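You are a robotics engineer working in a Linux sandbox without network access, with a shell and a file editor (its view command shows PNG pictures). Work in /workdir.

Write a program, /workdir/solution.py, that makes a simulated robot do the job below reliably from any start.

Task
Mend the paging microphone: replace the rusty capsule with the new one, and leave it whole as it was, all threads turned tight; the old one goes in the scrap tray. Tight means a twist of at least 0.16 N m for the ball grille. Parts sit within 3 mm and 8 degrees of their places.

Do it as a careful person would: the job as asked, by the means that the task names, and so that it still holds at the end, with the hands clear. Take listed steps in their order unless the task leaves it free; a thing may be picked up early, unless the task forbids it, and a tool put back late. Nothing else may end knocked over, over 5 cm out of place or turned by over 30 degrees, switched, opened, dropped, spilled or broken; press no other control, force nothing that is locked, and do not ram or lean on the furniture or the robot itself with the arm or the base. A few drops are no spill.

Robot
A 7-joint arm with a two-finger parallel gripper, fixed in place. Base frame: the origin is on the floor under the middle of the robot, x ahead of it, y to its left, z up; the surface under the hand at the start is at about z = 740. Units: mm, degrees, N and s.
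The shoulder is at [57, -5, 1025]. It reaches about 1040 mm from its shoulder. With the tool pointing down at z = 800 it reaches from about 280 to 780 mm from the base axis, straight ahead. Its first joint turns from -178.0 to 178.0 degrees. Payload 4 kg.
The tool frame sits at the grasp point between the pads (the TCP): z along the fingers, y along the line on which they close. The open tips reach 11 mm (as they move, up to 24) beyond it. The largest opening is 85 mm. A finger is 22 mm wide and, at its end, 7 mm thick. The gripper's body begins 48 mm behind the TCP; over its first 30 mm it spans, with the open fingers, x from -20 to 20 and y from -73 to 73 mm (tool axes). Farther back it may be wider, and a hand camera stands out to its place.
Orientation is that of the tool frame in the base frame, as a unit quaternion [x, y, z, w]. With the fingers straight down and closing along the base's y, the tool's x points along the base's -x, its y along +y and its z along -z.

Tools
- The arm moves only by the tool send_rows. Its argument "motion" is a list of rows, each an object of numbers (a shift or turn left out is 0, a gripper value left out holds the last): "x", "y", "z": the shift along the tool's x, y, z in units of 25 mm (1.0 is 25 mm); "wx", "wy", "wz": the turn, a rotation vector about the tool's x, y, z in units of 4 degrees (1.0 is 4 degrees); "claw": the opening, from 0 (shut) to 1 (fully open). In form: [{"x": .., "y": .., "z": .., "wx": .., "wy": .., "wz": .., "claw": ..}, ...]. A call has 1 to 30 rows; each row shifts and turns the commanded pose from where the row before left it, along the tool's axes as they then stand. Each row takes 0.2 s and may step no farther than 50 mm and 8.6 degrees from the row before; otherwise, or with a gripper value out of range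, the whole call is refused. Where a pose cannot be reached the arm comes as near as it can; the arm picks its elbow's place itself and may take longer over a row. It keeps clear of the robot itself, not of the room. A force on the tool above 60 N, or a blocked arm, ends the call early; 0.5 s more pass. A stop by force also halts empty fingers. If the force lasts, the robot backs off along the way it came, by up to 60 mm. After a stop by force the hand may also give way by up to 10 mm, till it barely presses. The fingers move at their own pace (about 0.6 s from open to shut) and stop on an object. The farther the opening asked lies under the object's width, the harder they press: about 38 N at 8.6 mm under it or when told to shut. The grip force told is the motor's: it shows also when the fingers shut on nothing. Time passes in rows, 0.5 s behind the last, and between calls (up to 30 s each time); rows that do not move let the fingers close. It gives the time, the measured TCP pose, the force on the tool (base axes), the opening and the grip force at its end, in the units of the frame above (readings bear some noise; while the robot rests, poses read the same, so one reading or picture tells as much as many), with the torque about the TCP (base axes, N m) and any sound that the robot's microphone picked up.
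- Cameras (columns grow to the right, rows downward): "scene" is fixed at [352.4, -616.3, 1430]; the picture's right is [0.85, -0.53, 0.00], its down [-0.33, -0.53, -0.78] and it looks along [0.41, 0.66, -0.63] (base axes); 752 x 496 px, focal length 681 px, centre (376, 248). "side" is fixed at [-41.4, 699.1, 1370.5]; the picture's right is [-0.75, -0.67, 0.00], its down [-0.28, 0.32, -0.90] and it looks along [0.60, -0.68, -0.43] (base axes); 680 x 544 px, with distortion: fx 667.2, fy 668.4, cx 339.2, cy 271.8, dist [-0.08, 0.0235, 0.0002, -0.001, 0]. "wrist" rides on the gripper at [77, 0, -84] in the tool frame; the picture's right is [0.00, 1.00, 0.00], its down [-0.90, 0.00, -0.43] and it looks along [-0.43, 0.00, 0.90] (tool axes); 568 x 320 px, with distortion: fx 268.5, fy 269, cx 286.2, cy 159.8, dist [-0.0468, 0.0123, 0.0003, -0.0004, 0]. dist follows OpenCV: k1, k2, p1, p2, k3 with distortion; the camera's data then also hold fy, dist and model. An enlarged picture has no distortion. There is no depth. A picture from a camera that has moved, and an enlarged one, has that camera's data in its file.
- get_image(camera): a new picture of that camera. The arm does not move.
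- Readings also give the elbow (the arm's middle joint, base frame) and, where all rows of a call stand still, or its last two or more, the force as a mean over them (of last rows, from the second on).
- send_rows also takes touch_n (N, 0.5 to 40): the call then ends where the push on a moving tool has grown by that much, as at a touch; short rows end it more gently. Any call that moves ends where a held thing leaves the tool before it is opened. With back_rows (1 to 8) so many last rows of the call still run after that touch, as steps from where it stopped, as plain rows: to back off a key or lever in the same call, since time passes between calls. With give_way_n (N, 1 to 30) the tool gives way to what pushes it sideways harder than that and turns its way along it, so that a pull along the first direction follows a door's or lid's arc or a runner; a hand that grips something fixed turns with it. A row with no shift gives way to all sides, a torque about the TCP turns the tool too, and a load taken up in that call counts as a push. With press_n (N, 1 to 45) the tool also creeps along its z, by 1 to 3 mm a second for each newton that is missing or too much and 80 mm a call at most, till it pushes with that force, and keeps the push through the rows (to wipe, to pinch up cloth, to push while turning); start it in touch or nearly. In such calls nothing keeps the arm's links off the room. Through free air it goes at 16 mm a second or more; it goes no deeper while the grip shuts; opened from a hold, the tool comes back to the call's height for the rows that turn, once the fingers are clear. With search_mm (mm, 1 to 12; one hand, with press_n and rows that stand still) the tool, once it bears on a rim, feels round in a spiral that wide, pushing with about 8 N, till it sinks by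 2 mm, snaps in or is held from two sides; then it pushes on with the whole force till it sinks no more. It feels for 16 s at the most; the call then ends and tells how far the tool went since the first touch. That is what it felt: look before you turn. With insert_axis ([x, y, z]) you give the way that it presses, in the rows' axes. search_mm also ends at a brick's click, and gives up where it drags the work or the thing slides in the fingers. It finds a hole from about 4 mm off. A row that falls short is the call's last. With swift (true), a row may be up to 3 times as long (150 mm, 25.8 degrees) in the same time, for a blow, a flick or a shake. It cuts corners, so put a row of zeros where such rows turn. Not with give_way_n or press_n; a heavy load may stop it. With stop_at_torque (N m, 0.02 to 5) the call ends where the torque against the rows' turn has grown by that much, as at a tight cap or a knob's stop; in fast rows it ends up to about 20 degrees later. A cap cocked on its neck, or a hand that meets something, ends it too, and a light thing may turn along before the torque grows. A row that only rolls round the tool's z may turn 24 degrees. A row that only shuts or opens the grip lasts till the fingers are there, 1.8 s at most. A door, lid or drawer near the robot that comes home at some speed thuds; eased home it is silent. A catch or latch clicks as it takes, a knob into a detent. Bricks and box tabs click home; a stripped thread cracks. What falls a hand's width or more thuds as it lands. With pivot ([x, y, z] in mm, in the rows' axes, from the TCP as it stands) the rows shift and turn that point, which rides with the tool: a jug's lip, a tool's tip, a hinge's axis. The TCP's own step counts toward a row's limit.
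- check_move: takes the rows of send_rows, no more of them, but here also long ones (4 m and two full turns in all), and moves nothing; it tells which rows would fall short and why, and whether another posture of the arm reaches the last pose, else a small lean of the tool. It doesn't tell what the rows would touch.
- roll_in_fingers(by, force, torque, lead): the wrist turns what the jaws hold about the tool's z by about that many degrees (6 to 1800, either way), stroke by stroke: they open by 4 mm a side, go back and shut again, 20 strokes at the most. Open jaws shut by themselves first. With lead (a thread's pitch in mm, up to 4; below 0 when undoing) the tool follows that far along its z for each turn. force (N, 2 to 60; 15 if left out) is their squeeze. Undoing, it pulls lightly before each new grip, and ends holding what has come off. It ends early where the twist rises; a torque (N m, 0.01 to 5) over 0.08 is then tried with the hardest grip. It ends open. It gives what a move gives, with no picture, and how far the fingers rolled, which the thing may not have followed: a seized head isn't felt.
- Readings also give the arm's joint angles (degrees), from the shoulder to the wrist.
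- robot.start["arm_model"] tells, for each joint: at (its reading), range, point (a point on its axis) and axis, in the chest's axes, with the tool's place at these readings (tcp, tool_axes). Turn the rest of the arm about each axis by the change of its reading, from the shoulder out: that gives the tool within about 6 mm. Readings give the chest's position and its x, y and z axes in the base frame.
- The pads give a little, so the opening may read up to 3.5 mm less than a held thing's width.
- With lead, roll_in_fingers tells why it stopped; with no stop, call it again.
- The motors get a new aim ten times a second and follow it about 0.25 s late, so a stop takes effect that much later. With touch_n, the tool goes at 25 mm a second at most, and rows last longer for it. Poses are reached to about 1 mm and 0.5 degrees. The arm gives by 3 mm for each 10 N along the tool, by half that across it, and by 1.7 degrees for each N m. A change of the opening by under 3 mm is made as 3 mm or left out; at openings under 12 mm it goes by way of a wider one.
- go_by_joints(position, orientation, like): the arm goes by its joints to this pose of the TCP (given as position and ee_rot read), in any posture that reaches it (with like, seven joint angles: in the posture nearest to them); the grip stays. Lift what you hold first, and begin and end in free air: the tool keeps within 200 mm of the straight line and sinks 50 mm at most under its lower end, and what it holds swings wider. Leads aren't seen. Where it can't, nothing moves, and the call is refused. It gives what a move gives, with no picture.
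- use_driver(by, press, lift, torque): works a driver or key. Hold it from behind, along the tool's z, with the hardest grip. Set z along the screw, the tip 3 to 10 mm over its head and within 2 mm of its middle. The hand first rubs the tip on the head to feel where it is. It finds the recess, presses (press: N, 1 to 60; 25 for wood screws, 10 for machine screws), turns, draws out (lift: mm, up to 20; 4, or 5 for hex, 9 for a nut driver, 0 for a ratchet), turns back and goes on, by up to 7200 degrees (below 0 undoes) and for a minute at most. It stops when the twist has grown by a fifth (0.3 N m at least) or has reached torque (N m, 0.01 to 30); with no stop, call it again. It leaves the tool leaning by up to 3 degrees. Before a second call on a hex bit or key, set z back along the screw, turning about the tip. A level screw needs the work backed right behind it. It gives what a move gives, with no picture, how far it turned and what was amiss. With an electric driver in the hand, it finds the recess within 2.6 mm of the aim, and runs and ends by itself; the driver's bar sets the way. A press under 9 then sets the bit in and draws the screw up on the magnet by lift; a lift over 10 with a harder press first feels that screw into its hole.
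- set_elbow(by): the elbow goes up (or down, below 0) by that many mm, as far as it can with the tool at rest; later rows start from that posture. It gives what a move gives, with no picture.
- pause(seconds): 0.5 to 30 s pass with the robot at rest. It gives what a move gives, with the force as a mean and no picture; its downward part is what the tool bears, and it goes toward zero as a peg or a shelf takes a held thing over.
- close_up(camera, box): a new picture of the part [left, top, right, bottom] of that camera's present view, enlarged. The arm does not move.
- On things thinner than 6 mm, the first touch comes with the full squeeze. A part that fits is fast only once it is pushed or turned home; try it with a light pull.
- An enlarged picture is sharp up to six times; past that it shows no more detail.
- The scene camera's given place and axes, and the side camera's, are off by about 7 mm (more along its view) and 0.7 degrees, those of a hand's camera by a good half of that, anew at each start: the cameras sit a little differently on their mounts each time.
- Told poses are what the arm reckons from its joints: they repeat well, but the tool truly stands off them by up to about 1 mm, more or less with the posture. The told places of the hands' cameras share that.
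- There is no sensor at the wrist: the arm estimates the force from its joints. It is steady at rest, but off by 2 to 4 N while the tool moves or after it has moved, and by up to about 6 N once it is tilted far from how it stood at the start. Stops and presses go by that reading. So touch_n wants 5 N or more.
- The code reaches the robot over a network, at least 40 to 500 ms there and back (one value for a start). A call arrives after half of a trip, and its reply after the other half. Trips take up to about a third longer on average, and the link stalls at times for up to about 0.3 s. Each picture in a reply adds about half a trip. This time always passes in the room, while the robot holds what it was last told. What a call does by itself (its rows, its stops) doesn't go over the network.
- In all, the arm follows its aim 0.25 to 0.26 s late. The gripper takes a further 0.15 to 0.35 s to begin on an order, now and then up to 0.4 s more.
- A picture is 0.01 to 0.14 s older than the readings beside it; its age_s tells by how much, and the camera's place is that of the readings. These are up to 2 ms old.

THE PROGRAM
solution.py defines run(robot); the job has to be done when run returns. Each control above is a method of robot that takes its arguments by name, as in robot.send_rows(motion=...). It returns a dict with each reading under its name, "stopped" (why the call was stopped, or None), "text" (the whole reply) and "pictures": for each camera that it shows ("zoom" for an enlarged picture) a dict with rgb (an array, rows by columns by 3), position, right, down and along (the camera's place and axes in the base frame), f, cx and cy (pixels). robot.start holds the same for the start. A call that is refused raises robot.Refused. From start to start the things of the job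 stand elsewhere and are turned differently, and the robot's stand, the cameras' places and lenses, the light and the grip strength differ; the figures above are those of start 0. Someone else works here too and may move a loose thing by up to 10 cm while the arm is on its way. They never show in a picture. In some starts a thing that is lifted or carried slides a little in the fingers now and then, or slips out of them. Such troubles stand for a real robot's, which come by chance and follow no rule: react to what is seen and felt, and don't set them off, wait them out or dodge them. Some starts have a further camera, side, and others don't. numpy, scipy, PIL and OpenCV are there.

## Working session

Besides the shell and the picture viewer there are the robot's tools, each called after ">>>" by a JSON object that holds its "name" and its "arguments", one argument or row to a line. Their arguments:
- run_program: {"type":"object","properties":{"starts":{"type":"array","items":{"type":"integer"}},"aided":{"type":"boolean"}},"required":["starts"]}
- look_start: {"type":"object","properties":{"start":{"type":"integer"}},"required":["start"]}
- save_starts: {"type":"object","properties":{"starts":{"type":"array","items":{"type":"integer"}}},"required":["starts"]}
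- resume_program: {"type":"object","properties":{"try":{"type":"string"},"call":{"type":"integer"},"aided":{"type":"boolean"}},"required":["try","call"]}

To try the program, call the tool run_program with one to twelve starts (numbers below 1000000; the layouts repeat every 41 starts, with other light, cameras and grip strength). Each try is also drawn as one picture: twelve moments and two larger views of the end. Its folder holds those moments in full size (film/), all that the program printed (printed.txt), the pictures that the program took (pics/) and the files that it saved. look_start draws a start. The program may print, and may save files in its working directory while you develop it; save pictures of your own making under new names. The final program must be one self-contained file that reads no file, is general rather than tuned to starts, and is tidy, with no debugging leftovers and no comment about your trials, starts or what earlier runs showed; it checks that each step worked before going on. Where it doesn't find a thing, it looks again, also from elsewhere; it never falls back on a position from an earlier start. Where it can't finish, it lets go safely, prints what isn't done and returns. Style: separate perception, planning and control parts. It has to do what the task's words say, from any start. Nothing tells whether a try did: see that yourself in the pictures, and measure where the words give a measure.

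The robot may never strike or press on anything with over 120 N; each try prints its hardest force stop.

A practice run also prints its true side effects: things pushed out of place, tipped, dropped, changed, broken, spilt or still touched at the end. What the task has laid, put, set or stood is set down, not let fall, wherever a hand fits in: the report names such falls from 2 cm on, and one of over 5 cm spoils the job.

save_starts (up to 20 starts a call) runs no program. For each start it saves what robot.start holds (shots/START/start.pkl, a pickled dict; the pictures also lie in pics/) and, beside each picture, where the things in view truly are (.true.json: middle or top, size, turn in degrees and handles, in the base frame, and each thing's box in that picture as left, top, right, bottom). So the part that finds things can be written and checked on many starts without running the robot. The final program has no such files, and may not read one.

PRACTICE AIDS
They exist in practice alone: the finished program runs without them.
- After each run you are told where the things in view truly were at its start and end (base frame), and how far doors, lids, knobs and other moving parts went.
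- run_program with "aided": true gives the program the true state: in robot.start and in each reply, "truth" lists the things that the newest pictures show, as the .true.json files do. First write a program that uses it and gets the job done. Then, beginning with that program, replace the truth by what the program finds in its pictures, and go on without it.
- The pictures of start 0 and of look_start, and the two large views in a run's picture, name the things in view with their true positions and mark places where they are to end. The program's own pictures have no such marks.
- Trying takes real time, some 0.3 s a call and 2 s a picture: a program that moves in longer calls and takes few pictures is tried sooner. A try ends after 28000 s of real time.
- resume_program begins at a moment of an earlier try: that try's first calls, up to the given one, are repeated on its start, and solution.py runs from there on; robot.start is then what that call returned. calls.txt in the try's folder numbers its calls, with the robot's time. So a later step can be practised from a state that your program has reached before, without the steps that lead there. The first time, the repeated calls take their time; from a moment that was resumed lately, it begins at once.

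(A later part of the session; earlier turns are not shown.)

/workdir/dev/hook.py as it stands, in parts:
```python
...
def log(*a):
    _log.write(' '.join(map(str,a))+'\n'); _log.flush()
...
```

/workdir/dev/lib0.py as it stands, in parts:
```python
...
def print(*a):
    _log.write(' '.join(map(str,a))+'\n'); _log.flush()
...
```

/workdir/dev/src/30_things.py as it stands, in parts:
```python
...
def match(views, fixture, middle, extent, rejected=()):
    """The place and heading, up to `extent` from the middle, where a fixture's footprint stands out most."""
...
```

```bash
cd /workdir && dev/lg.sh 029 | cut -c1-260 | grep -v "inhand" 
```

```text
== 029_start141 >off 
   !! DROPPED ball grille [ -0.2 -0.5 177.4] -> (array([ 0.1, 0.6, 117. ]), 0) >off >off >off 
   !! DROPPED rusty capsule [ 0.4 95.9 154. ] -> (array([ 0. , 96.2, 15. ]), 0) >off >scrap # traycheck False [ 585. -175. 764.] >capsule 
   !! DROPPED new capsule [ 5.8 -149.4 67. ] -> (array([ 5.2, -149.1, 20. ]), 0) >capsule >press >foam 
   !! MISHAP in look_again the foam liner has been moved >foam >grille low4.2 T0.03 T0.23 T0.17 T0.22 T0.3 T0.29 T0.29 T0.56 | mic  585. -270.  797. -90.0
== 029_start142 >off 
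   !! DROPPED ball grille [ -0. 105. 105.] -> (array([-12.9, 93.7, 24. ]), 180) >off >off 
   !! DROPPED rusty capsule [ 0.4 104.7 122.8] -> (array([-18.9, 206.9, 14. ]), 90) >off >scrap 
   # examine rusty capsule [635.3 -15.2 759. ] -> None 
   # examine rusty capsule [615.5 88.4 759. ] -> None 
   # examine rusty capsule [321.4 -10.9 759. ] -> None 
   # examine rusty capsule [ 739.7 -351.1 759. ] -> None 
   !! MISHAP in scrap the rusty capsule cannot be taken where it lies >capsule (sl60 le29 tw29 ro0.00 op34) 
   !! DROPPED new capsule [ -9.1 -94.1 39.3] -> (array([ 5.8, -92.4, 10. ]), 90) >capsule (sl75 le18 tw28 ro0.17 op34) >press >foam LT >grille (sl135 le45 tw-78 ro0.00 op85) >grille (sl135 le26 tw65 ro0.00 op85) >grille (sl135 le26 tw71 ro0.00 op85) 
== 029_start143 >off 
   !! DROPPED ball grille [ -0.1 96.5 178. ] -> (array([-0.1, 88.2, 24. ]), 0) >off 
   !! MISHAP in take_off stopped in row 5: the held thing left the tool; the commanded pose is now the measured one >off LT low-4.7 >off 
   !! DROPPED rusty capsule [ -0.3 -0.6 137.1] -> (array([ 1. , 1.1, 107. ]), 0) 
   !! MISHAP in look_again the new capsule has been moved >capsule (sl60 le30 tw42 ro0.00 op34) 
   !! DROPPED new capsule [ -34.3 -119.3 105.2] -> (array([-201.9, -121.9, 1. ]), 90) >capsule 
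   # examine new capsule [ 699.4 -190.6 759. ] -> None 
   # examine new capsule [740.8 122.5 759. ] -> None 
   # examine new capsule [736.5 111. 759. ] -> None (sl60 le31 tw123 ro0.00 op34) low3.8 >press >foam LT >grille low5.8 T0.75 | mic 735. -71. 797. -91.0
== 029_start144 >off 
   !! DROPPED ball grille [ -0.4 94.9 178.3] -> (array([-2.1, 88.8, 24. ]), 0) >off >off 
   !! DROPPED rusty capsule [ -0.7 -0.7 157.1] -> (array([52.3, 82.6, 15. ]), 180) >off >scrap # traycheck False [ 687. -138. 764.] 
   # examine rusty capsule [ 634.2 -221. 759. ] -> None (sl180 le0 tw22 ro0.00 op34) >capsule (sl110 le20 tw-42 ro0.00 op34) 
   !! DROPPED new capsule [ -4.3 -198.5 81.8] -> (array([ -3.8, -198.4, 10. ]), 90) >capsule (sl110 le20 tw-41 ro0.00 op34) >capsule (sl60 le29 tw72 ro0.00 op34) >press >foam >grille low3.1 T0.29 T0.26 T0.56 | mic  635. -220.  797. -90.0
== 029_start146 >off 
   !! DROPPED ball grille [ -0.9 104.5 104.8] -> (array([-1.3, 84.6, 24. ]), 108) >off >off 
   !! DROPPED rusty capsule [ -0.2 57.6 159.2] -> (array([ 5.1, 50.1, 34. ]), 85) >off >scrap # traycheck False [538. -21. 783.] 
   # examine rusty capsule [533. -13.1 759. ] -> None 
   # examine rusty capsule [214.6 -3.2 759. ] -> None 
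   # examine rusty capsule [ 456.7 -214.9 759. ] -> None 
   # examine rusty capsule [456.2 31.7 759. ] -> None 
   # examine rusty capsule [456.1 -5.8 759. ] -> None 
   # examine rusty capsule [492.4 55.8 759. ] -> None 
   # examine rusty capsule [ 457.3 -277.6 759. ] -> [ 468.8 -293.9 746. ] tilt87 h-89 err[ -69.2 -272.9 -37. ] ttilt85 
   !! MISHAP in scrap the rusty capsule cannot be taken where it lies >scrap # traycheck False [538. -21. 783.] 
   # examine rusty capsule [ 468.8 -293.9 746. ] -> None 
   # examine rusty capsule [538.9 167.1 759. ] -> None 
   # examine rusty capsule [583.9 120.5 759. ] -> None 
   # examine rusty capsule [ 456.9 -206.2 759. ] -> None 
   # examine rusty capsule [456.2 9. 759. ] -> None 
   # examine rusty capsule [492.6 56.5 759. ] -> None 
   # examine rusty capsule [456. 6.9 759. ] -> None 
   # examine rusty capsule [ 456.7 -143.4 759. ] -> None 
   # examine rusty capsule [390.4 63.5 759. ] -> None 
   !! MISHAP in scrap the rusty capsule is nowhere to be seen >scrap # traycheck False [538. -21. 783.] 
   # examine rusty capsule [223.2 -77.6 759. ] -> None 
   # examine rusty capsule [ 457.1 -198.2 759. ] -> None 
   # examine rusty capsule [456.4 14.8 759. ] -> None 
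   # examine rusty capsule [456.7 -74.3 759. ] -> None 
   # examine rusty capsule [492.3 56.2 759. ] -> None 
   # examine rusty capsule [ 456.8 -131.1 759. ] -> None 
   # examine rusty capsule [456. -6.4 759. ] -> None 
   !! MISHAP in scrap the rusty capsule is nowhere to be seen >scrap # traycheck False [538. -21. 783.] 
   # examine rusty capsule [222.7 -99.1 759. ] -> None 
   # examine rusty capsule [ 457.3 -206.2 759. ] -> None 
   # examine rusty capsule [456.7 -10.2 759. ] -> None 
   # examine rusty capsule [492.5 56.4 759. ] -> None 
   # examine rusty capsule [455.9 10.5 759. ] -> None 
   # examine rusty capsule [ 457.6 -284.6 759. ] -> None 
   !! MISHAP in scrap the rusty capsule is nowhere to be seen >scrap # traycheck False [538. -21. 783.] 
   # examine rusty capsule [ 221.2 -111.2 759. ] -> None 
   # examine rusty capsule [ 456.8 -207.4 759. ] -> None 
   # examine rusty capsule [456.3 -0.7 759. ] -> None 
   # examine rusty capsule [492.5 56. 759. ] -> None 
   # examine rusty capsule [ 457. -277.9 759. ] -> [ 468.7 -294.1 745.5] tilt90 h-90 err[ -69.3 -273.1 -37.5] ttilt85 
   !! MISHAP in scrap the rusty capsule cannot be taken where it lies >scrap # traycheck False [538. -21. 783.] 
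   # examine rusty capsule [ 468.7 -294.1 745.5] -> [ 468.6 -293.8 745.1] tilt90 h-90 err[ -69.4 -272.8 -37.9] ttilt85 
   !! MISHAP in scrap the rusty capsule cannot be taken where it lies >scrap # traycheck False [538. -21. 783.] 
   # examine rusty capsule [ 468.6 -293.8 745.1] -> None 
   # examine rusty capsule [583.6 120.2 759. ] -> None 
   # examine rusty capsule [540.3 166.8 759. ] -> None 
   # examine rusty capsule [ 218.7 -141.6 759. ] -> None 
   # examine rusty capsule [ 457.1 -204.8 759. ] -> None 
   # examine rusty capsule [493.2 55.9 759. ] -> None 
   # examine rusty capsule [456. -6.8 759. ] -> None 
   # examine rusty capsule [ 456.8 -174.9 759. ] -> None 
   # examine rusty capsule [395.7 32.2 759. ] -> None 
   !! MISHAP in scrap the rusty capsule is nowhere to be seen | mic 534. -71. 797. -89.0
== 029_start147 >off 
   !! DROPPED ball grille [ -0.3 0.6 177.5] -> (array([ 0.6, -0.2, 117. ]), 0) >off >off >off 
   !! DROPPED rusty capsule [ -0.5 0.1 156.5] -> (array([ 0.8, -0.6, 107. ]), 0) >off >capsule (sl90E le10 tw-39 ro0.01 op45) 
   !! DROPPED new capsule [ 11.9 -179.1 81.5] -> (array([ 11.1, -183.5, 10. ]), 90) >capsule (sl90E le20 tw-35 ro0.01 op45) >capsule (sl60 le29 tw-72 ro0.00 op34) >press >foam LT >grille low7.0 T0.23 T0.29 T0.28 T0.83 | mic  584. -269.  797. -91.0
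== 029_start148 >off 
   !! DROPPED ball grille [ 0.1 47.2 186.6] -> (array([ 2.8, 109.3, 24. ]), 141) >off >off 
   !! DROPPED rusty capsule [ 0. 105.2 113.7] -> (array([-54.7, 63. , 10. ]), 90) >off >scrap # traycheck False [ 579. -106. 759.] 
   # examine rusty capsule [633.6 -63.7 759. ] -> None 
   # examine rusty capsule [323.9 -41.1 759. ] -> None (sl90 le1 tw-26 ro0.00 op34) >capsule (sl75 le15 tw5 ro0.00 op34) 
   !! DROPPED new capsule [ 20. -192.2 67.3] -> (array([ 20.4, -194.8, 10. ]), 90) >capsule (sl75 le14 tw6 ro0.00 op34) >capsule (sl60 le29 tw-71 ro0.00 op34) low5.9 >press >foam LT >grille (sl120 le23 tw-84 ro0.04 op85) low-3.2 >grille (sl45 le64 tw67 ro0.00 
   !! MISHAP in fit_grille stopped in row 5: the held thing left the tool; the commanded pose is now the measured one >grille 
   # examine ball grille [497.2 -50.9 775. ] -> [489.8 -61.8 765. ] tilt180 h39 err[-11.2 -13.8 1. ] ttilt109 (sl135 le45 tw-71 ro0.00 op85) 
   # again ball grille [490. -64. 765.] tilt180 h39 err[-11. -16. 1.] ttilt109 d [ 0.2 -2.2 0. ] >grille (sl135 le26 tw71 ro0.00 op85) >grille (sl45 le64 tw72 ro0.00 op85) >grille low3.3 T0.3 | mic  634. -169.  797. -90.0
== 029_start149 >off 
   !! DROPPED ball grille [ 0.2 37.9 189.4] -> (array([ -0.4, 142.1, 28. ]), 108) >off low-4.0 >off 
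   !! DROPPED rusty capsule [ -0.4 0. 136.7] -> (array([ -0.5, -0.1, 107. ]), 0) 
   # examine rusty capsule [ 448.6 -236.7 755.5] -> None 
   # examine rusty capsule [638. 85.8 759. ] -> None 
   # examine rusty capsule [ 508.7 -244.9 759. ] -> None 
   # examine rusty capsule [ 484. -128.9 759. ] -> None 
   # examine rusty capsule [508.8 -42.5 759. ] -> None 
   # examine rusty capsule [ 483. -125.7 759. ] -> None 
   # examine rusty capsule [ 508.8 -340.5 759. ] -> None 
   # examine rusty capsule [294.4 37.6 759. ] -> [291.1 38.1 748.9] tilt0 h0 err[ 0.1 0.1 -6.1] ttilt180 (sl30 le30 tw10 ro0.00 op34) 
   # again rusty capsule [289.5 37.2 748.9] tilt0 h0 err[-1.5 -0.8 -6.1] ttilt180 d [-1.6 -0.9 0. ] 
   !! DROPPED new capsule [-83.3 -2.2 35.6] -> (array([-90.8, -1.4, 3. ]), 65) >capsule (sl90 le1 tw-28 ro0.00 op34) >capsule (sl60 le30 tw72 ro0.00 op34) 
   !! MISHAP in fit_capsule stopped in row 5: the held thing left the tool; the commanded pose is now the measured one >capsule 
   # examine new capsule [ 437.6 -245.3 759. ] -> None (sl60 le31 tw-159 ro0.00 op34) >press >foam >grille 
   # examine ball grille [585.6 -80.9 775. ] -> None 
   !! MISHAP in fit_grille the ball grille cannot be taken where it lies >grille 
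   !! MISHAP in fit_grille the ball grille cannot be taken where it lies >grille 
   !! MISHAP in fit_grille the ball grille cannot be taken where it lies >grille 
   !! MISHAP in fit_grille the ball grille cannot be taken where it lies | mic  585. -120.  797. -90.0
== 029_start150 >off 
   !! DROPPED ball grille [ -0.2 38.1 189.9] -> (array([-95.4, 70.6, 15. ]), 142) >off >off 
   !! DROPPED rusty capsule [ 0.4 58.2 158.3] -> (array([-13.5, 114.4, 10. ]), 90) >off >scrap # traycheck False [671. -6. 759.] (sl110 le3 tw67 ro0.00 op34) 
   !! DROPPED new capsule [ -22.2 -199. 64. ] -> (array([ -30.5, -199.8, 15. ]), 180) >capsule (sl135 le45 tw70 ro0.00 op34) >capsule (sl60 le29 tw-71 ro0.00 op34) >press >foam 
   !! MISHAP in look_again the foam liner has been moved >foam 
   # examine foam liner [547.4 1.5 754.5] -> None LT >grille 
   # examine ball grille [684.3 -82.6 775. ] -> None 
   # examine ball grille [617. 62.8 775. ] -> None 
   # examine ball grille [683. 74.7 775. ] -> None 
   # examine ball grille [619.1 82.1 775. ] -> None 
   !! MISHAP in fit_grille the ball grille is nowhere to be seen >grille (sl135E le9 tw-6 ro0.04 op85) low-3.1 >grille (sl105 le38 tw-70 ro0.01 op85) 
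   # again ball grille [536.1 39.9 764.8] tilt142 h-64 err[ 1.1 -6.1 0.8] ttilt142 d [ 1. -4.9 0. ] 
== 029_start151 >off 
   !! DROPPED ball grille [ -0.3 -0.3 168.6] -> (array([ 3.9, 8.9, 119. ]), 22) >off # foamcheck False [686. -69. 927.] 
   !! MISHAP in take_off the fingers did not close on the ball grille >off 
   !! DROPPED rusty capsule [ 0.4 37.5 161.6] -> (array([69. , 79.9, 10. ]), 90) >off >scrap # traycheck False [753. 10. 759.] (sl90 le5 tw40 ro0.00 op34) 
   !! DROPPED new capsule [ 50.9 -204.1 100.2] -> (array([ 43.9, -169.9, 10. ]), 90) >capsule (sl75 le18 tw121 ro0.17 op34) >capsule (sl60 le30 tw70 ro0.00 op34) >press >foam 
   # examine foam liner [ 605.2 -207.8 762.5] -> None 
   # examine foam liner [605.8 102.2 762.5] -> None 
   # examine foam liner [605.6 4.3 762.5] -> None 
   # examine foam liner [ 605. -129. 762.5] -> None 
   # examine foam liner [605. 17.7 762.5] -> None 
   # examine foam liner [699.6 4.7 762.5] -> None 
   !! MISHAP in fit_foam the foam liner is nowhere to be seen >foam 
   # examine foam liner [ 605.2 -205.7 762.5] -> None 
   # examine foam liner [605.9 105.7 762.5] -> None 
   # examine foam liner [605.5 -84.1 762.5] -> None 
   # examine foam liner [ 605.2 -118.2 762.5] -> None 
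   # examine foam liner [699.1 4.3 762.5] -> None 
   # examine foam liner [ 696.4 -150.3 762.5] -> None 
   !! MISHAP in fit_foam the foam liner is nowhere to be seen >foam 
   # examine foam liner [ 605.2 -203.2 762.5] -> None 
   # examine foam liner [605.8 110.1 762.5] -> None 
   # examine foam liner [605.4 -80.6 762.5] -> None 
   # examine foam liner [ 605. -116.6 762.5] -> None 
   # examine foam liner [699.2 3.6 762.5] -> None 
   # examine foam liner [ 696.3 -149.7 762.5] -> None 
   !! MISHAP in fit_foam the foam liner is nowhere to be seen >foam 
   # examine foam liner [ 605.4 -206.8 762.5] -> None 
   # examine foam liner [606.1 105.5 762.5] -> None 
   # examine foam liner [605.6 -85.3 762.5] -> None 
   # examine foam liner [ 605.1 -141.3 762.5] -> None 
   # examine foam liner [605.2 11.9 762.5] -> None 
   # examine foam liner [699.1 3.8 762.5] -> None 
   # examine foam liner [ 696.4 -149.7 762.5] -> None 
   !! MISHAP in fit_foam the foam liner is nowhere to be seen | mic 685. -70. 797. -90.0
== 029_start152 >off 
   !! DROPPED ball grille [ -0.3 -0.7 187.7] -> (array([ 0.7, 0.5, 117. ]), 0) >off >off >off 
   !! DROPPED rusty capsule [ 0.2 104.9 113.2] -> (array([ 0.4, 104.9, 15. ]), 0) >off >scrap # traycheck False [687. -16. 764.] 
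   !! MISHAP in scrap the rusty capsule cannot be taken where it lies >scrap # traycheck False [687. -16. 764.] 
   !! MISHAP in scrap the rusty capsule cannot be taken where it lies >scrap # traycheck False [687. -16. 764.] 
   !! MISHAP in scrap the rusty capsule cannot be taken where it lies >scrap # traycheck False [687. -16. 764.] 
   !! MISHAP in scrap the rusty capsule cannot be taken where it lies | mic  686. -120.  797. -19.0
== 029_start153 >off 
   !! DROPPED ball grille [ 0.1 38.9 188.7] -> (array([25.9, 83.8, 24. ]), 142) >off >off 
   !! DROPPED rusty capsule [ 0.3 -0.2 157.3] -> (array([ 0.1, -0.4, 107. ]), 0) >off >capsule (sl110 le19 tw-65 ro0.00 op34) 
   !! DROPPED new capsule [ 1.7 -93.9 89.8] -> (array([ 4.3, -74.3, 15. ]), 180) >capsule (sl135 le45 tw99 ro0.00 op34) >capsule (sl60 le30 tw-72 ro0.00 op34) >press >foam (sl30 le30 tw-61 ro0.00 op43) >grille (sl135E le13 tw79 ro0.22 op85) >grille (sl45 le64 
```

```bash
cd /workdir && sed -e 's/ q \[[^]]*\]//' runs/029_start152/log.txt | grep -v "pic\|check_move" | sed -n '/STEP take_off/,$p' | cut -c1-200 | head -75
```

```text
## STEP take_off ['rusty capsule', 'foam liner', 'ball grille'] [] t 32.7
  [23] n1 claw85.0  t 34.0 p [686.1, -121.4, 939.2] tw55 le0 F [-0.86, 0.79, -0.38] Tz 0.04 w 85.1 0.1 
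  [24] n28  t 40.2 p [685.7, -120.3, 927.5] tw-150 le0 F [0.5, -0.6, 0.9] Tz -0.07 w 85.1 0.1 
  [25] n1  t 41.0 p [685.5, -121.0, 912.1] tw-150 le0 F [-0.6, 0.1, 0.8] Tz -0.05 w 85.1 0.1 
  [26] n9 {'touch_n': 8} t 43.4 p [685.8, -120.7, 866.5] tw-150 le0 F [0.3, 0.1, 1.5] Tz -0.11 w 85.1 0.1 
  [27] n1 claw0.0  t 45.1 p [685.7, -120.2, 867.5] tw-150 le0 F [-0.08, 1.47, 1.21] Tz -0.18 w 50.8 35.8 
  [28] n1  t 45.9 p [685.7, -120.2, 867.5] tw-150 le0 F [-1.7, 2.0, 1.3] Tz -0.16 w 50.8 37.2 
  [29] n4 {'touch_n': 6} t 47.3 p [685.7, -120.2, 867.5] tw-150 le0 F [-0.4, 1.2, 0.8] Tz -0.18 w 50.8 36.5 ST 4: touch; the commanded pose now lies on 
  [30] n14  t 52.6 p [685.6, -121.2, 868.6] tw150 le0 F [-3.3, 1.9, -0.9] Tz -0.02 w 50.4 36.4 
  [31] n1 claw66.0  t 54.2 p [685.8, -121.3, 868.7] tw150 le0 F [-1.03, 1.77, 0.83] Tz 0.05 w 66.4 0.1 
  [32] n14  t 59.5 p [685.7, -120.8, 868.9] tw-150 le0 F [-1.4, 0.6, 0.2] Tz 0.09 w 66.4 0.0 
  [33] n1  t 60.3 p [685.6, -120.9, 868.9] tw-150 le0 F [-1.3, 0.7, 0.3] Tz 0.09 w 66.4 0.1 
  [34] n1 claw0.0  t 62.0 p [685.7, -120.4, 869.1] tw-150 le0 F [-1.4, 0.74, 0.43] Tz 0.13 w 50.4 36.7 
  [35] n1  t 62.8 p [685.7, -120.4, 869.1] tw-150 le0 F [-1.3, 0.8, 0.4] Tz 0.13 w 50.4 36.8 
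  [36] n4 {'touch_n': 6} t 64.2 p [685.7, -120.4, 869.1] tw-150 le0 F [-1.6, 0.6, 0.3] Tz 0.13 w 50.4 36.7 ST 4: touch; the commanded pose now lies on 
  [37] n14  t 69.4 p [685.7, -121.0, 870.2] tw150 le0 F [-4.0, 0.2, -0.1] Tz -0.01 w 50.4 36.0 
  [38] n1 claw66.0  t 70.8 p [686.0, -120.7, 870.7] tw150 le0 F [-1.78, -0.1, 0.6] Tz -0.02 w 66.1 0.0 
  [39] n14  t 76.3 p [686.5, -119.9, 870.4] tw-150 le0 F [1.0, 0.0, 0.6] Tz -0.13 w 66.1 0.1 
  [40] n1  t 77.0 p [685.6, -120.8, 870.4] tw-150 le0 F [0.9, -0.2, 0.5] Tz -0.1 w 66.1 0.0 
  [41] n1 claw0.0  t 78.8 p [685.6, -120.6, 870.8] tw-150 le0 F [0.63, -0.16, 0.5] Tz -0.17 w 50.4 36.7 
  [42] n1  t 79.6 p [685.6, -120.6, 870.8] tw-150 le0 F [0.6, -0.3, 0.4] Tz -0.17 w 50.4 36.6 
  [43] n4 {'touch_n': 6} t 81.0 p [685.6, -120.6, 870.9] tw-150 le0 F [0.2, -0.3, 0.4] Tz -0.19 w 50.4 36.9 ST 4: touch; the commanded pose now lies on 
  [44] n14  t 86.3 p [685.6, -120.8, 871.6] tw150 le0 F [0.2, 1.5, -2.7] Tz -0.17 w 50.4 36.4 
  [45] n1 claw66.0  t 87.5 p [685.6, -120.8, 872.5] tw150 le0 F [0.44, 0.85, -1.43] Tz -0.07 w 66.1 0.1 
  [46] n14  t 92.8 p [685.9, -121.1, 872.4] tw-150 le0 F [0.3, 2.0, 0.9] Tz -0.04 w 66.1 0.1 
  [47] n1  t 93.5 p [685.2, -120.2, 870.8] tw-150 le0 F [0.3, 1.5, 1.0] Tz -0.06 w 66.1 0.2 
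  [48] n1 claw0.0  t 95.3 p [685.3, -120.6, 871.3] tw-150 le0 F [0.08, 1.45, 2.0] Tz -0.05 w 50.4 37.5 
  [49] n1  t 96.1 p [685.3, -120.6, 871.3] tw-150 le0 F [0.2, 1.6, 3.2] Tz -0.06 w 50.4 36.6 
  [50] n4 {'touch_n': 6} t 97.6 p [685.1, -120.7, 871.4] tw-150 le0 F [0.0, 1.6, 0.6] Tz -0.07 w 50.4 36.4 ST 4: touch; the commanded pose now lies on 
  [51] n14  t 102.7 p [686.3, -119.4, 873.3] tw150 le0 F [2.3, 2.4, 0.5] Tz -0.11 w 49.7 35.6 
  [52] n1 claw66.0  t 103.9 p [685.2, -120.8, 872.9] tw150 le0 F [1.15, 1.34, 0.86] Tz -0.02 w 66.8 0.0 
  [53] n14  t 109.2 p [685.9, -120.7, 872.8] tw-150 le0 F [-0.2, 0.5, 1.1] Tz -0.07 w 66.8 0.0 
  [54] n1  t 110.0 p [685.7, -120.7, 872.0] tw-150 le0 F [-0.2, 0.3, 1.5] Tz -0.13 w 66.8 0.1 
  [55] n1 claw0.0  t 111.7 p [685.6, -120.8, 871.7] tw-150 le0 F [-0.11, 0.33, 1.62] Tz -0.12 w 50.0 36.4 
  [56] n1  t 112.5 p [685.6, -120.8, 871.7] tw-150 le0 F [-0.2, 0.2, 1.7] Tz -0.12 w 50.0 37.1 
  [57] n4 {'touch_n': 6} t 113.9 p [685.3, -120.5, 879.4] tw-150 le0 F [0.1, 0.7, -0.1] Tz -0.12 w 50.0 36.4 
  [58] n6  t 115.7 p [685.0, -121.2, 936.7] tw-150 le0 F [1.7, 0.2, -0.4] Tz -0.11 w 50.0 37.0 
  [59] n1 claw58.0  t 116.9 p [685.1, -121.1, 936.5] tw-150 le0 F [1.8, 0.18, -0.02] Tz -0.11 w 58.0 0.1 
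  [60] n3  t 118.1 p [685.1, -121.1, 936.4] tw-150 le0 F [1.76, 0.16, 0.12] Tz -0.11 w 58.0 0.0 
!! DROPPED ball grille [ -0.3  -0.7 187.7] -> (array([  0.7,   0.5, 117. ]), 0)
!! MISHAP in take_off sabotage
  [62] n1 claw0.0  t 119.6 p [685.1, -121.1, 936.4] tw-150 le0 F [1.75, 0.17, 0.13] Tz -0.11 w 0.0 27.8 
  [63] n1 claw12.0  t 120.6 p [685.1, -121.1, 936.4] tw-150 le0 F [1.77, 0.17, 0.15] Tz -0.1 w 12.1 0.0 
  [64] n2  t 121.6 p [685.7, -120.8, 981.2] tw-150 le0 F [-0.4, 0.6, -0.1] Tz -0.01 w 12.1 0.1 
  [65] n13  t 124.8 p [685.9, -121.4, 940.2] tw-55 le0 F [-0.6, 1.3, 0.3] Tz -0.02 w 12.1 0.1 
# mic [ 685.8 -120.8  749. ] [ 686. -120.  797.] -90.0
  [68] n15  t 128.7 p [685.4, -121.4, 939.5] tw55 le0 F [-0.1, 0.0, 0.4] Tz -0.09 w 12.1 0.0 
# mic [ 685.6 -120.8  749. ] [ 686. -120.  797.] -90.0
# neck ball grille [ 686.2 -120.8  866.8] tilt0 h0 err[ 0.2 -0.8  0.8] ttilt0
## STEP take_off ['rusty capsule', 'foam liner', 'ball grille'] [] t 128.7
  [71] n1 claw85.0  t 130.9 p [685.7, -120.8, 939.0] tw55 le0 F [-0.16, 0.04, 0.46] Tz -0.14 w 84.8 0.0 
  [72] n28  t 137.1 p [685.8, -120.6, 931.5] tw-150 le0 F [-1.1, 0.5, 1.1] Tz -0.15 w 84.8 0.0 
  [73] n1  t 137.9 p [685.9, -120.9, 915.5] tw-150 le0 F [-1.1, 0.2, 0.6] Tz -0.02 w 84.8 0.1 
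  [74] n9 {'touch_n': 8} t 140.4 p [685.4, -120.4, 869.9] tw-150 le0 F [-0.7, 0.1, 1.6] Tz 0.03 w 84.8 0.0 
  [75] n1 claw0.0  t 142.5 p [685.7, -120.6, 870.4] tw-150 le0 F [-0.71, 0.13, 1.45] Tz 0.01 w 50.4 35.5 
  [76] n1  t 143.3 p [685.7, -120.6, 870.4] tw-150 le0 F [-0.7, 0.2, 1.5] Tz 0.0 w 50.4 35.6 
  [77] n4 {'touch_n': 6} t 144.7 p [685.7, -120.6, 870.0] tw-150 le0 F [-0.3, -0.5, 0.5] Tz 0.11 w 50.4 35.3 ST 4: touch; the commanded pose now lies on 
  [78] n14  t 150.1 p [686.1, -120.8, 871.8] tw150 le0 F [-0.4, 0.7, 0.6] Tz 0.0 w 50.4 36.4 
  [79] n1 claw66.0  t 151.2 p [686.1, -120.8, 871.9] tw150 le0 F [-0.47, 0.48, 0.88] Tz 0.0 w 66.4 0.1 
  [80] n14  t 156.4 p [686.0, -119.6, 871.6] tw-150 le0 F [-0.2, 0.2, 1.7] Tz -0.16 w 66.4 0.1 
  [81] n1  t 157.2 p [686.0, -121.3, 872.5] tw-150 le0 F [-0.1, 0.2, 1.3] Tz -0.11 w 66.4 0.1 
  [82] n1 claw0.0  t 158.9 p [685.5, -121.0, 872.7] tw-150 le0 F [0.04, 0.33, 1.07] Tz -0.15 w 50.0 36.9 
  [83] n1  t 159.7 p [685.5, -121.0, 872.7] tw-150 le0 F [-0.2, 0.5, 0.9] Tz -0.14 w 50.0 37.2 
  [84] n4 {'touch_n': 6} t 161.1 p [685.4, -121.2, 879.7] tw-150 le0 F [-0.9, 0.8, -0.5] Tz -0.25 w 50.0 37.0 
  [85] n9  t 163.5 p [685.1, -121.4, 945.2] tw-150 le0 F [-1.1, 1.7, -1.1] Tz -0.06 w 50.0 36.5 
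# foamcheck True [ 686. -119.  860.]
  [88] n5  t 165.4 p [685.5, -16.5, 925.1] tw-150 le0 F [0.5, -0.7, 0.1] Tz -0.12 w 50.0 36.5 
  [89] n4  t 166.8 p [685.4, -16.2, 845.3] tw-150 le0 F [-0.3, -0.2, 0.7] Tz 0.02 w 50.0 36.7 
  [90] n1  t 167.6 p [685.2, -16.0, 849.8] tw-150 le0 F [-0.2, 0.1, 0.1] Tz -0.12 w 50.0 36.7 
  [91] n21  t 172.4 p [548.3, 0.7, 849.2] tw-0 le0 F [1.1, 1.1, 0.1] Tz -0.09 w 50.0 37.2 
  [92] n2  t 173.4 p [548.0, -0.5, 800.5] tw-0 le0 F [-1.4, 0.2, 1.5] Tz -0.08 w 50.0 37.0 
# inhand ball grille [0. 0. 4.] [-0. -0. -1.] slide [-0.  -0.5  1.5] tilt 0 1
  [94] n13 {'touch_n': 6} t 176.9 p [548.0, -0.1, 770.5] tw-0 le0 F [0.6, 0.1, 2.1] Tz -0.04 w 50.0 36.4 ST 13: touch; the commanded pose now lies on
# lower 1.5
  [95] n1 claw62.0  t 178.1 p [548.0, -0.1, 770.5] tw-0 le0 F [0.68, 0.07, 1.91] Tz -0.04 w 61.9 0.1 
```

```bash
cd /workdir && sed -e 's/ q \[[^]]*\]//' runs/029_start152/log.txt | grep -v "pic\|check_move" | awk '/^# mic/{y=$NF; if(y!="-90.0"&&!d){d=NR}} {L[NR]=$0} END{for(i=d-30;i<=d;i++)print L[i]}' | cut -c1-220
```

```text
# neck ball grille [ 686.2 -120.8  866.8] tilt0 h0 err[ 0.2 -0.8  0.8] ttilt0
## STEP take_off ['rusty capsule', 'foam liner', 'ball grille'] [] t 128.7
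  [71] n1 claw85.0  t 130.9 p [685.7, -120.8, 939.0] tw55 le0 F [-0.16, 0.04, 0.46] Tz -0.14 w 84.8 0.0 
  [72] n28  t 137.1 p [685.8, -120.6, 931.5] tw-150 le0 F [-1.1, 0.5, 1.1] Tz -0.15 w 84.8 0.0 
  [73] n1  t 137.9 p [685.9, -120.9, 915.5] tw-150 le0 F [-1.1, 0.2, 0.6] Tz -0.02 w 84.8 0.1 
  [74] n9 {'touch_n': 8} t 140.4 p [685.4, -120.4, 869.9] tw-150 le0 F [-0.7, 0.1, 1.6] Tz 0.03 w 84.8 0.0 
  [75] n1 claw0.0  t 142.5 p [685.7, -120.6, 870.4] tw-150 le0 F [-0.71, 0.13, 1.45] Tz 0.01 w 50.4 35.5 
  [76] n1  t 143.3 p [685.7, -120.6, 870.4] tw-150 le0 F [-0.7, 0.2, 1.5] Tz 0.0 w 50.4 35.6 
  [77] n4 {'touch_n': 6} t 144.7 p [685.7, -120.6, 870.0] tw-150 le0 F [-0.3, -0.5, 0.5] Tz 0.11 w 50.4 35.3 ST 4: touch; the commanded pose now lies on 
  [78] n14  t 150.1 p [686.1, -120.8, 871.8] tw150 le0 F [-0.4, 0.7, 0.6] Tz 0.0 w 50.4 36.4 
  [79] n1 claw66.0  t 151.2 p [686.1, -120.8, 871.9] tw150 le0 F [-0.47, 0.48, 0.88] Tz 0.0 w 66.4 0.1 
  [80] n14  t 156.4 p [686.0, -119.6, 871.6] tw-150 le0 F [-0.2, 0.2, 1.7] Tz -0.16 w 66.4 0.1 
  [81] n1  t 157.2 p [686.0, -121.3, 872.5] tw-150 le0 F [-0.1, 0.2, 1.3] Tz -0.11 w 66.4 0.1 
  [82] n1 claw0.0  t 158.9 p [685.5, -121.0, 872.7] tw-150 le0 F [0.04, 0.33, 1.07] Tz -0.15 w 50.0 36.9 
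  [83] n1  t 159.7 p [685.5, -121.0, 872.7] tw-150 le0 F [-0.2, 0.5, 0.9] Tz -0.14 w 50.0 37.2 
  [84] n4 {'touch_n': 6} t 161.1 p [685.4, -121.2, 879.7] tw-150 le0 F [-0.9, 0.8, -0.5] Tz -0.25 w 50.0 37.0 
  [85] n9  t 163.5 p [685.1, -121.4, 945.2] tw-150 le0 F [-1.1, 1.7, -1.1] Tz -0.06 w 50.0 36.5 
# foamcheck True [ 686. -119.  860.]
  [88] n5  t 165.4 p [685.5, -16.5, 925.1] tw-150 le0 F [0.5, -0.7, 0.1] Tz -0.12 w 50.0 36.5 
  [89] n4  t 166.8 p [685.4, -16.2, 845.3] tw-150 le0 F [-0.3, -0.2, 0.7] Tz 0.02 w 50.0 36.7 
  [90] n1  t 167.6 p [685.2, -16.0, 849.8] tw-150 le0 F [-0.2, 0.1, 0.1] Tz -0.12 w 50.0 36.7 
  [91] n21  t 172.4 p [548.3, 0.7, 849.2] tw-0 le0 F [1.1, 1.1, 0.1] Tz -0.09 w 50.0 37.2 
  [92] n2  t 173.4 p [548.0, -0.5, 800.5] tw-0 le0 F [-1.4, 0.2, 1.5] Tz -0.08 w 50.0 37.0 
# inhand ball grille [0. 0. 4.] [-0. -0. -1.] slide [-0.  -0.5  1.5] tilt 0 1
  [94] n13 {'touch_n': 6} t 176.9 p [548.0, -0.1, 770.5] tw-0 le0 F [0.6, 0.1, 2.1] Tz -0.04 w 50.0 36.4 ST 13: touch; the commanded pose now lies on
# lower 1.5
  [95] n1 claw62.0  t 178.1 p [548.0, -0.1, 770.5] tw-0 le0 F [0.68, 0.07, 1.91] Tz -0.04 w 61.9 0.1 
  [96] n2  t 179.1 p [548.1, -0.3, 815.3] tw-0 le0 F [-0.1, 0.5, 0.7] Tz 0.02 w 61.9 0.0 
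  [97] n5  t 180.7 p [547.5, 0.1, 920.4] tw-0 le0 F [1.2, 0.2, 0.8] Tz -0.17 w 61.9 0.1 
  [98] n9  t 183.1 p [685.6, -120.9, 937.6] tw-55 le0 F [-1.0, 1.2, 0.3] Tz -0.13 w 61.9 0.1 
# mic [ 686.8 -120.4  749. ] [ 686. -120.  797.] -18.0
```

```bash
cd /workdir && for d in runs/0[12]*; do [ -f $d/log.txt ] && awk -v d=$d '/^# mic/{y=$NF} END{if(y!="" && y!="None" && (y+90>8||y+90<-8)) print d,y}' $d/log.txt; done; ls runs/029_start152; for d in runs/0[2]*; do grep -A22 -h "DROPPED ball grille.*11[678]\. *\]), 0)\|MISHAP in take_off stopped" $d/log.txt 2>/dev/null | grep -h "^# neck ball" | head -1 | sed "s|^|$d |"; done | cut -c1-120
```

```text
runs/022_start63 -46.0
runs/029_start152 -19.0
calls.txt
film
film.png
log.txt
p001.pkl
p002.pkl
p004.pkl
p006calibrate.pkl
p008calibrate.pkl
p010calibrate.pkl
p012calibrate.pkl
p014calibrate.pkl
p016calibrate.pkl
p018find_microphone.pkl
p019inspect_neck.pkl
p021find_microphone.pkl
p022inspect_neck.pkl
p061take_off.pkl
p066find_microphone.pkl
p067inspect_neck.pkl
p069find_microphone.pkl
p070inspect_neck.pkl
p086sees_foam_under_grille.pkl
p093lower.pkl
p099find_microphone.pkl
p100inspect_neck.pkl
p102find_microphone.pkl
p103inspect_neck.pkl
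p115lower.pkl
p121find_microphone.pkl
p122inspect_neck.pkl
p124find_microphone.pkl
p125inspect_neck.pkl
p135find_tray.pkl
p141find_microphone.pkl
p142inspect_neck.pkl
p144find_microphone.pkl
p145inspect_neck.pkl
p153find_microphone.pkl
p154inspect_neck.pkl
p156find_microphone.pkl
p157inspect_neck.pkl
p160find_tray.pkl
p162examine.pkl
p164examine.pkl
p168find_microphone.pkl
p169inspect_neck.pkl
p171find_microphone.pkl
p172inspect_neck.pkl
p175find_tray.pkl
p177examine.pkl
p179examine.pkl
p183find_microphone.pkl
p184inspect_neck.pkl
p186find_microphone.pkl
p187inspect_neck.pkl
p190find_tray.pkl
p192examine.pkl
p194examine.pkl
p198find_microphone.pkl
p199inspect_neck.pkl
p201find_microphone.pkl
p202inspect_neck.pkl
p205find_tray.pkl
p207examine.pkl
p209examine.pkl
pics
printed.txt
solution.py
runs/022_start63 # neck ball grille [ 584.3 -170.6  866.7] tilt0 h0 err[-0.7 -0.6  0.7] ttilt0
runs/028_start134 # neck ball grille [ 684.5 -219.   867.5] tilt0 h0 err[-0.5  0.   1.5] ttilt0
runs/029_start141 # neck ball grille [ 585.2 -270.9  866.5] tilt0 h0 err[ 0.2 -0.9  0.5] ttilt0
runs/029_start147 # neck ball grille [ 584.5 -269.7  866.7] tilt0 h0 err[-0.5  0.3  0.7] ttilt0
runs/029_start152 # neck ball grille [ 686.2 -120.8  866.8] tilt0 h0 err[ 0.2 -0.8  0.8] ttilt0
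```

```bash
cd /workdir && for d in 022_start63 028_start134 029_start141 029_start147; do echo == $d; sed -e 's/ q \[[^]]*\]//' runs/$d/log.txt | grep -v "pic\|check_move" | awk '/^## STEP take_off/{n++} n==2' | sed -n '5,18p' | cut -c1-150 | grep -v "n1 " ; done
```

```text
== 022_start63
  [74] n9 {'touch_n': 8} t 170.4 p [583.3, -170.7, 869.9] tw-150 le0 F [0.5, -1.1, 0.6] Tz 0.17 w 85.3 0.0 
  [77] n4 {'touch_n': 6} t 175.9 p [583.4, -170.4, 870.5] tw-150 le0 F [0.9, -0.5, 0.1] Tz 0.18 w 50.0 33.4 ST 4: touch; the commanded pose now lies o
  [78] n14  t 181.2 p [582.5, -171.2, 872.5] tw150 le1 F [-1.9, 3.4, -1.0] Tz 0.06 w 50.4 33.3 
  [80] n14  t 188.1 p [583.3, -170.4, 872.5] tw-150 le0 F [0.5, -1.2, -2.3] Tz -0.04 w 65.9 0.1 
  [84] n4 {'touch_n': 6} t 194.7 p [583.3, -171.3, 879.6] tw-150 le0 F [0.7, -0.1, -2.6] Tz -0.14 w 50.0 34.6 
  [85] n9  t 197.5 p [583.0, -171.4, 946.1] tw-150 le0 F [0.6, -1.5, -2.4] Tz -0.09 w 50.0 34.7 
# foamcheck True [ 581. -169.  860.]
  [88] n22  t 201.2 p [541.5, -133.0, 938.8] tw-104 le0 F [0.6, -2.6, -1.5] Tz -0.02 w 21.1 2.8 ST 7: the held thing left the tool; the comm
== 028_start134
  [71] n10 {'touch_n': 8} t 174.7 p [684.6, -218.4, 871.5] tw-150 le0 F [-1.2, 0.9, 0.5] Tz 0.08 w 85.2 0.1 
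  [74] n4 {'touch_n': 6} t 180.4 p [684.7, -219.1, 872.5] tw-150 le0 F [-0.9, 0.6, 0.3] Tz 0.03 w 50.4 31.4 ST 4: touch; the commanded pose now lies o
  [75] n14  t 186.2 p [684.7, -219.2, 873.6] tw150 le0 F [-0.3, 2.4, 0.3] Tz -0.07 w 50.4 30.8 
  [77] n14  t 193.6 p [684.4, -218.5, 873.7] tw-150 le0 F [-0.3, 1.3, 0.3] Tz 0.0 w 66.0 0.1 
  [81] n4 {'touch_n': 6} t 200.0 p [684.3, -219.2, 879.8] tw-150 le0 F [0.0, 1.0, -0.2] Tz -0.12 w 50.0 33.0 
  [82] n9  t 202.8 p [684.9, -219.5, 945.8] tw-150 le0 F [-0.3, 1.0, 0.1] Tz -0.05 w 50.0 32.7 
# foamcheck True [ 685. -220.  860.]
  [85] n5  t 206.3 p [684.9, -114.3, 925.0] tw-150 le0 F [0.3, 0.7, 0.4] Tz -0.06 w 50.0 32.3 
== 029_start141
  [74] n9 {'touch_n': 8} t 164.5 p [584.6, -270.4, 869.7] tw-150 le0 F [-0.4, -0.1, 0.6] Tz -0.05 w 84.7 0.1 
  [77] n4 {'touch_n': 6} t 169.4 p [584.6, -270.6, 870.5] tw-150 le0 F [0.1, -0.7, -1.2] Tz -0.08 w 51.1 30.9 ST 3: touch; the commanded pose now lies
  [78] n14  t 174.7 p [584.2, -270.5, 872.1] tw150 le0 F [0.5, -1.0, -0.2] Tz -0.01 w 51.1 30.7 
  [80] n14  t 181.4 p [584.3, -270.1, 871.7] tw-150 le0 F [0.3, -1.2, 0.6] Tz 0.03 w 65.9 0.2 
  [84] n4 {'touch_n': 6} t 187.3 p [584.4, -270.7, 878.7] tw-150 le0 F [0.3, -1.0, 0.0] Tz 0.06 w 50.7 30.3 
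  [85] n9  t 190.0 p [584.9, -270.9, 945.8] tw-150 le0 F [0.0, -1.7, -1.3] Tz -0.15 w 50.7 30.8 
# foamcheck True [ 585. -270.  861.]
  [88] n5  t 192.9 p [585.2, -166.1, 925.3] tw-150 le0 F [-1.0, -1.6, 0.1] Tz 0.1 w 50.7 30.6 
== 029_start147
  [74] n9 {'touch_n': 8} t 157.4 p [583.7, -269.7, 869.4] tw-150 le0 F [-0.7, 0.9, -0.9] Tz 0.12 w 85.3 0.1 
  [77] n4 {'touch_n': 6} t 162.3 p [583.9, -269.9, 870.4] tw-150 le0 F [-1.5, -0.7, -0.7] Tz 0.04 w 51.7 40.9 ST 4: touch; the commanded pose now lies
  [78] n14  t 167.5 p [583.8, -269.8, 871.6] tw150 le0 F [-1.3, 1.9, -1.6] Tz 0.06 w 51.7 40.8 
  [80] n14  t 174.2 p [584.3, -269.5, 871.8] tw-150 le0 F [-0.3, -1.3, 0.1] Tz 0.07 w 65.9 0.1 
  [84] n4 {'touch_n': 6} t 180.2 p [583.8, -269.9, 878.8] tw-150 le0 F [-0.7, 0.5, -0.4] Tz 0.09 w 51.7 41.8 
  [85] n9  t 182.8 p [583.8, -270.0, 946.3] tw-150 le0 F [-3.5, 0.3, -0.4] Tz 0.05 w 51.7 41.8 
# foamcheck True [ 585. -270.  860.]
  [88] n5  t 185.7 p [583.5, -164.5, 924.4] tw-150 le0 F [-0.8, -0.2, -0.5] Tz 0.11 w 51.7 41.6 
```

```bash
cd /workdir && python3 - <<'E'
import glob,re,numpy as np
for d in sorted(glob.glob('runs/0[12]*')):
    try: L=open(d+'/log.txt').read().split('\n')
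    except: continue
    mic=None; last_close=None; step=''
    for i,l in enumerate(L):
        m=re.match(r'# mic \[([^]]*)\]',l)
        if m: mic=np.array(m.group(1).split(),float)
        if l.startswith('## STEP'): step=l.split()[2]+str(l.count("'")//2)
        t=re.search(r' t ([\d.]+) p \[([^]]*)\]',l)
        if not t or mic is None: continue
        p=np.array(t.group(2).split(','),float); tt=float(t.group(1))
        w=re.search(r' w ([\d.]+) ([\d.]+)',l)
        if 'left the tool' in l and 'touch_n' not in l:
            print(d[5:],step,'rel',np.round(p-mic),'since grip',last_close and round(tt-last_close[0],1),'from',last_close and np.round(last_close[1]-mic),'w',w.group(1),w.group(2))
        if 'claw' in l and float(w.group(2))>0.4 and float(w.group(1))>5: last_close=(tt,p)
E
```

```text
013_start0 fit_foam3 rel [-136.  -58.   20.] since grip 65.5 from [-162. -131.   18.] w 28.1 0.0
013_start7 fit_foam3 rel [-137.  -63.   20.] since grip 62.9 from [  24. -232.   30.] w 25.2 0.2
019_start51 fit_foam3 rel [-137.  -57.   43.] since grip 1.1 from [-137.  -57.   19.] w 24.9 2.4
021_start47 fit_foam3 rel [-136. -119.   41.] since grip 1.0 from [-136. -120.   20.] w 24.8 0.8
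021_start57 fit_capsule1 rel [-137.   19.  159.] since grip 3.4 from [-137.   18.   19.] w 0.0 27.8
021_start57 fit_foam3 rel [-136. -118.   34.] since grip 0.8 from [-136. -119.   20.] w 25.3 1.0
021_start91 fit_foam3 rel [-137. -116.   34.] since grip 0.8 from [-137. -117.   21.] w 25.1 0.6
022_start63 take_off3 rel [-42.  38. 190.] since grip 9.4 from [ -0.  -0. 123.] w 21.1 2.8
022_start63 fit_capsule1 rel [   9. -151.   86.] since grip 3.6 from [   8. -151.   40.] w 0.0 28.5
022_start64 scrap1 rel [-24.  -2. 170.] since grip 19.2 from [  0.   0. 148.] w 11.2 0.0
022_start71 fit_capsule1 rel [-151.   -5.  156.] since grip 4.7 from [-156.   -6.   22.] w 0.0 27.5
024_start104 scrap1 rel [-123. -125.   20.] since grip 126.9 from [  0.  -1. 126.] w 18.4 30.2
024_start106 fit_capsule1 rel [  12. -178.   66.] since grip 1.3 from [  13. -178.   28.] w 0.0 26.7
025_start104 take_off3 rel [-118.  105.  176.] since grip 10.2 from [ -0.  -0. 123.] w 22.1 2.8
025_start104 take_off2 rel [  0.  -0. 171.] since grip 2.6 from [  0.   0. 126.] w 29.1 2.8
025_start105 fit_foam3 rel [-125. -124.   31.] since grip 1.1 from [-125. -124.   19.] w 24.4 2.1
025_start105 fit_foam3 rel [ -50. -143.   31.] since grip 61.2 from [-143. -126.   22.] w 26.7 0.1
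025_start110 fit_foam3 rel [-137. -118.   32.] since grip 0.8 from [-136. -119.   20.] w 32.3 1.2
025_start110 fit_foam3 rel [-135. -119.   27.] since grip 0.8 from [-135. -118.   20.] w 31.2 2.0
026_start113 fit_foam3 rel [-138. -118.   21.] since grip 69.9 from [-149.   -9.   19.] w 24.0 2.4
026_start115 fit_capsule1 rel [-127.   18.  152.] since grip 3.5 from [-129.   17.   19.] w 0.0 26.7
026_start117 fit_foam3 rel [-140. -116.   20.] since grip 50.3 from [ -0.  -0. 145.] w 26.4 0.0
026_start120 fit_capsule1 rel [  -3. -203.   72.] since grip 1.5 from [  -3. -203.   28.] w 0.0 27.4
026_start124 fit_capsule1 rel [-138.  -13.   57.] since grip 1.2 from [-138.  -13.   22.] w 0.0 29.0
027_start103 fit_foam5 rel [-137. -120.   28.] since grip 3.1 from [-138. -120.   20.] w 25.3 1.6
027_start103 fit_foam5 rel [-137. -121.   29.] since grip 8.6 from [-138. -120.   20.] w 25.3 0.6
027_start106 fit_capsule1 rel [  13. -178.   73.] since grip 1.8 from [  13. -178.   28.] w 0.0 23.5
027_start107 fit_foam3 rel [-136. -119.   65.] since grip 4.0 from [-136. -119.   19.] w 25.3 1.8
027_start110 take_off2 rel [  0.   1. 173.] since grip 5.0 from [  0.  -0. 126.] w 24.8 0.1
027_start110 fit_foam3 rel [-1. 99. 34.] since grip 49.3 from [-2. 99. 30.] w 25.2 0.7
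027_start111 fit_foam3 rel [ -56. -142.   39.] since grip 3.1 from [ -56. -142.   32.] w 25.2 1.4
027_start126 fit_foam3 rel [-136. -119.   27.] since grip 3.8 from [-136. -119.   21.] w 24.9 1.1
027_start127 fit_foam3 rel [ -38. -108.   29.] since grip 50.7 from [-137. -119.   20.] w 25.2 2.1
028_start129 fit_foam3 rel [-137. -117.   20.] since grip 59.3 from [   5. -150.   40.] w 25.6 0.4
028_start130 fit_foam3 rel [-138. -118.   78.] since grip 6.2 from [-137. -118.   20.] w 23.5 2.5
028_start132 take_off2 rel [  0.   0. 162.] since grip 3.5 from [  0.   0. 126.] w 23.2 0.0
028_start132 fit_foam3 rel [-137. -117.   21.] since grip 62.0 from [-137.    2.   27.] w 24.8 0.7
028_start133 fit_foam3 rel [-137. -118.   20.] since grip 63.6 from [ -24. -227.   26.] w 25.5 0.5
028_start134 take_off3 rel [  0.  -0. 183.] since grip 6.0 from [ -0.  -0. 123.] w 0.0 21.1
029_start143 take_off2 rel [  0.  -0. 160.] since grip 3.8 from [ -0.   0. 126.] w 24.0 0.0
029_start148 fit_capsule1 rel [  20. -192.   67.] since grip 1.7 from [  20. -192.   31.] w 0.0 24.1
029_start148 fit_grille4 rel [-137.  118.   53.] since grip 1.9 from [-136.  118.   17.] w 0.0 23.3
029_start149 take_off1 rel [ -0.   0. 183.] since grip 1.2 from [ -0.  -0. 137.] w 0.0 29.8
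029_start149 fit_capsule1 rel [-148. -126.   64.] since grip 1.7 from [-148. -126.   19.] w 0.0 27.6
029_start153 fit_foam3 rel [-135.  115.   21.] since grip 65.0 from [-132. -106.   18.] w 28.5 0.1
```

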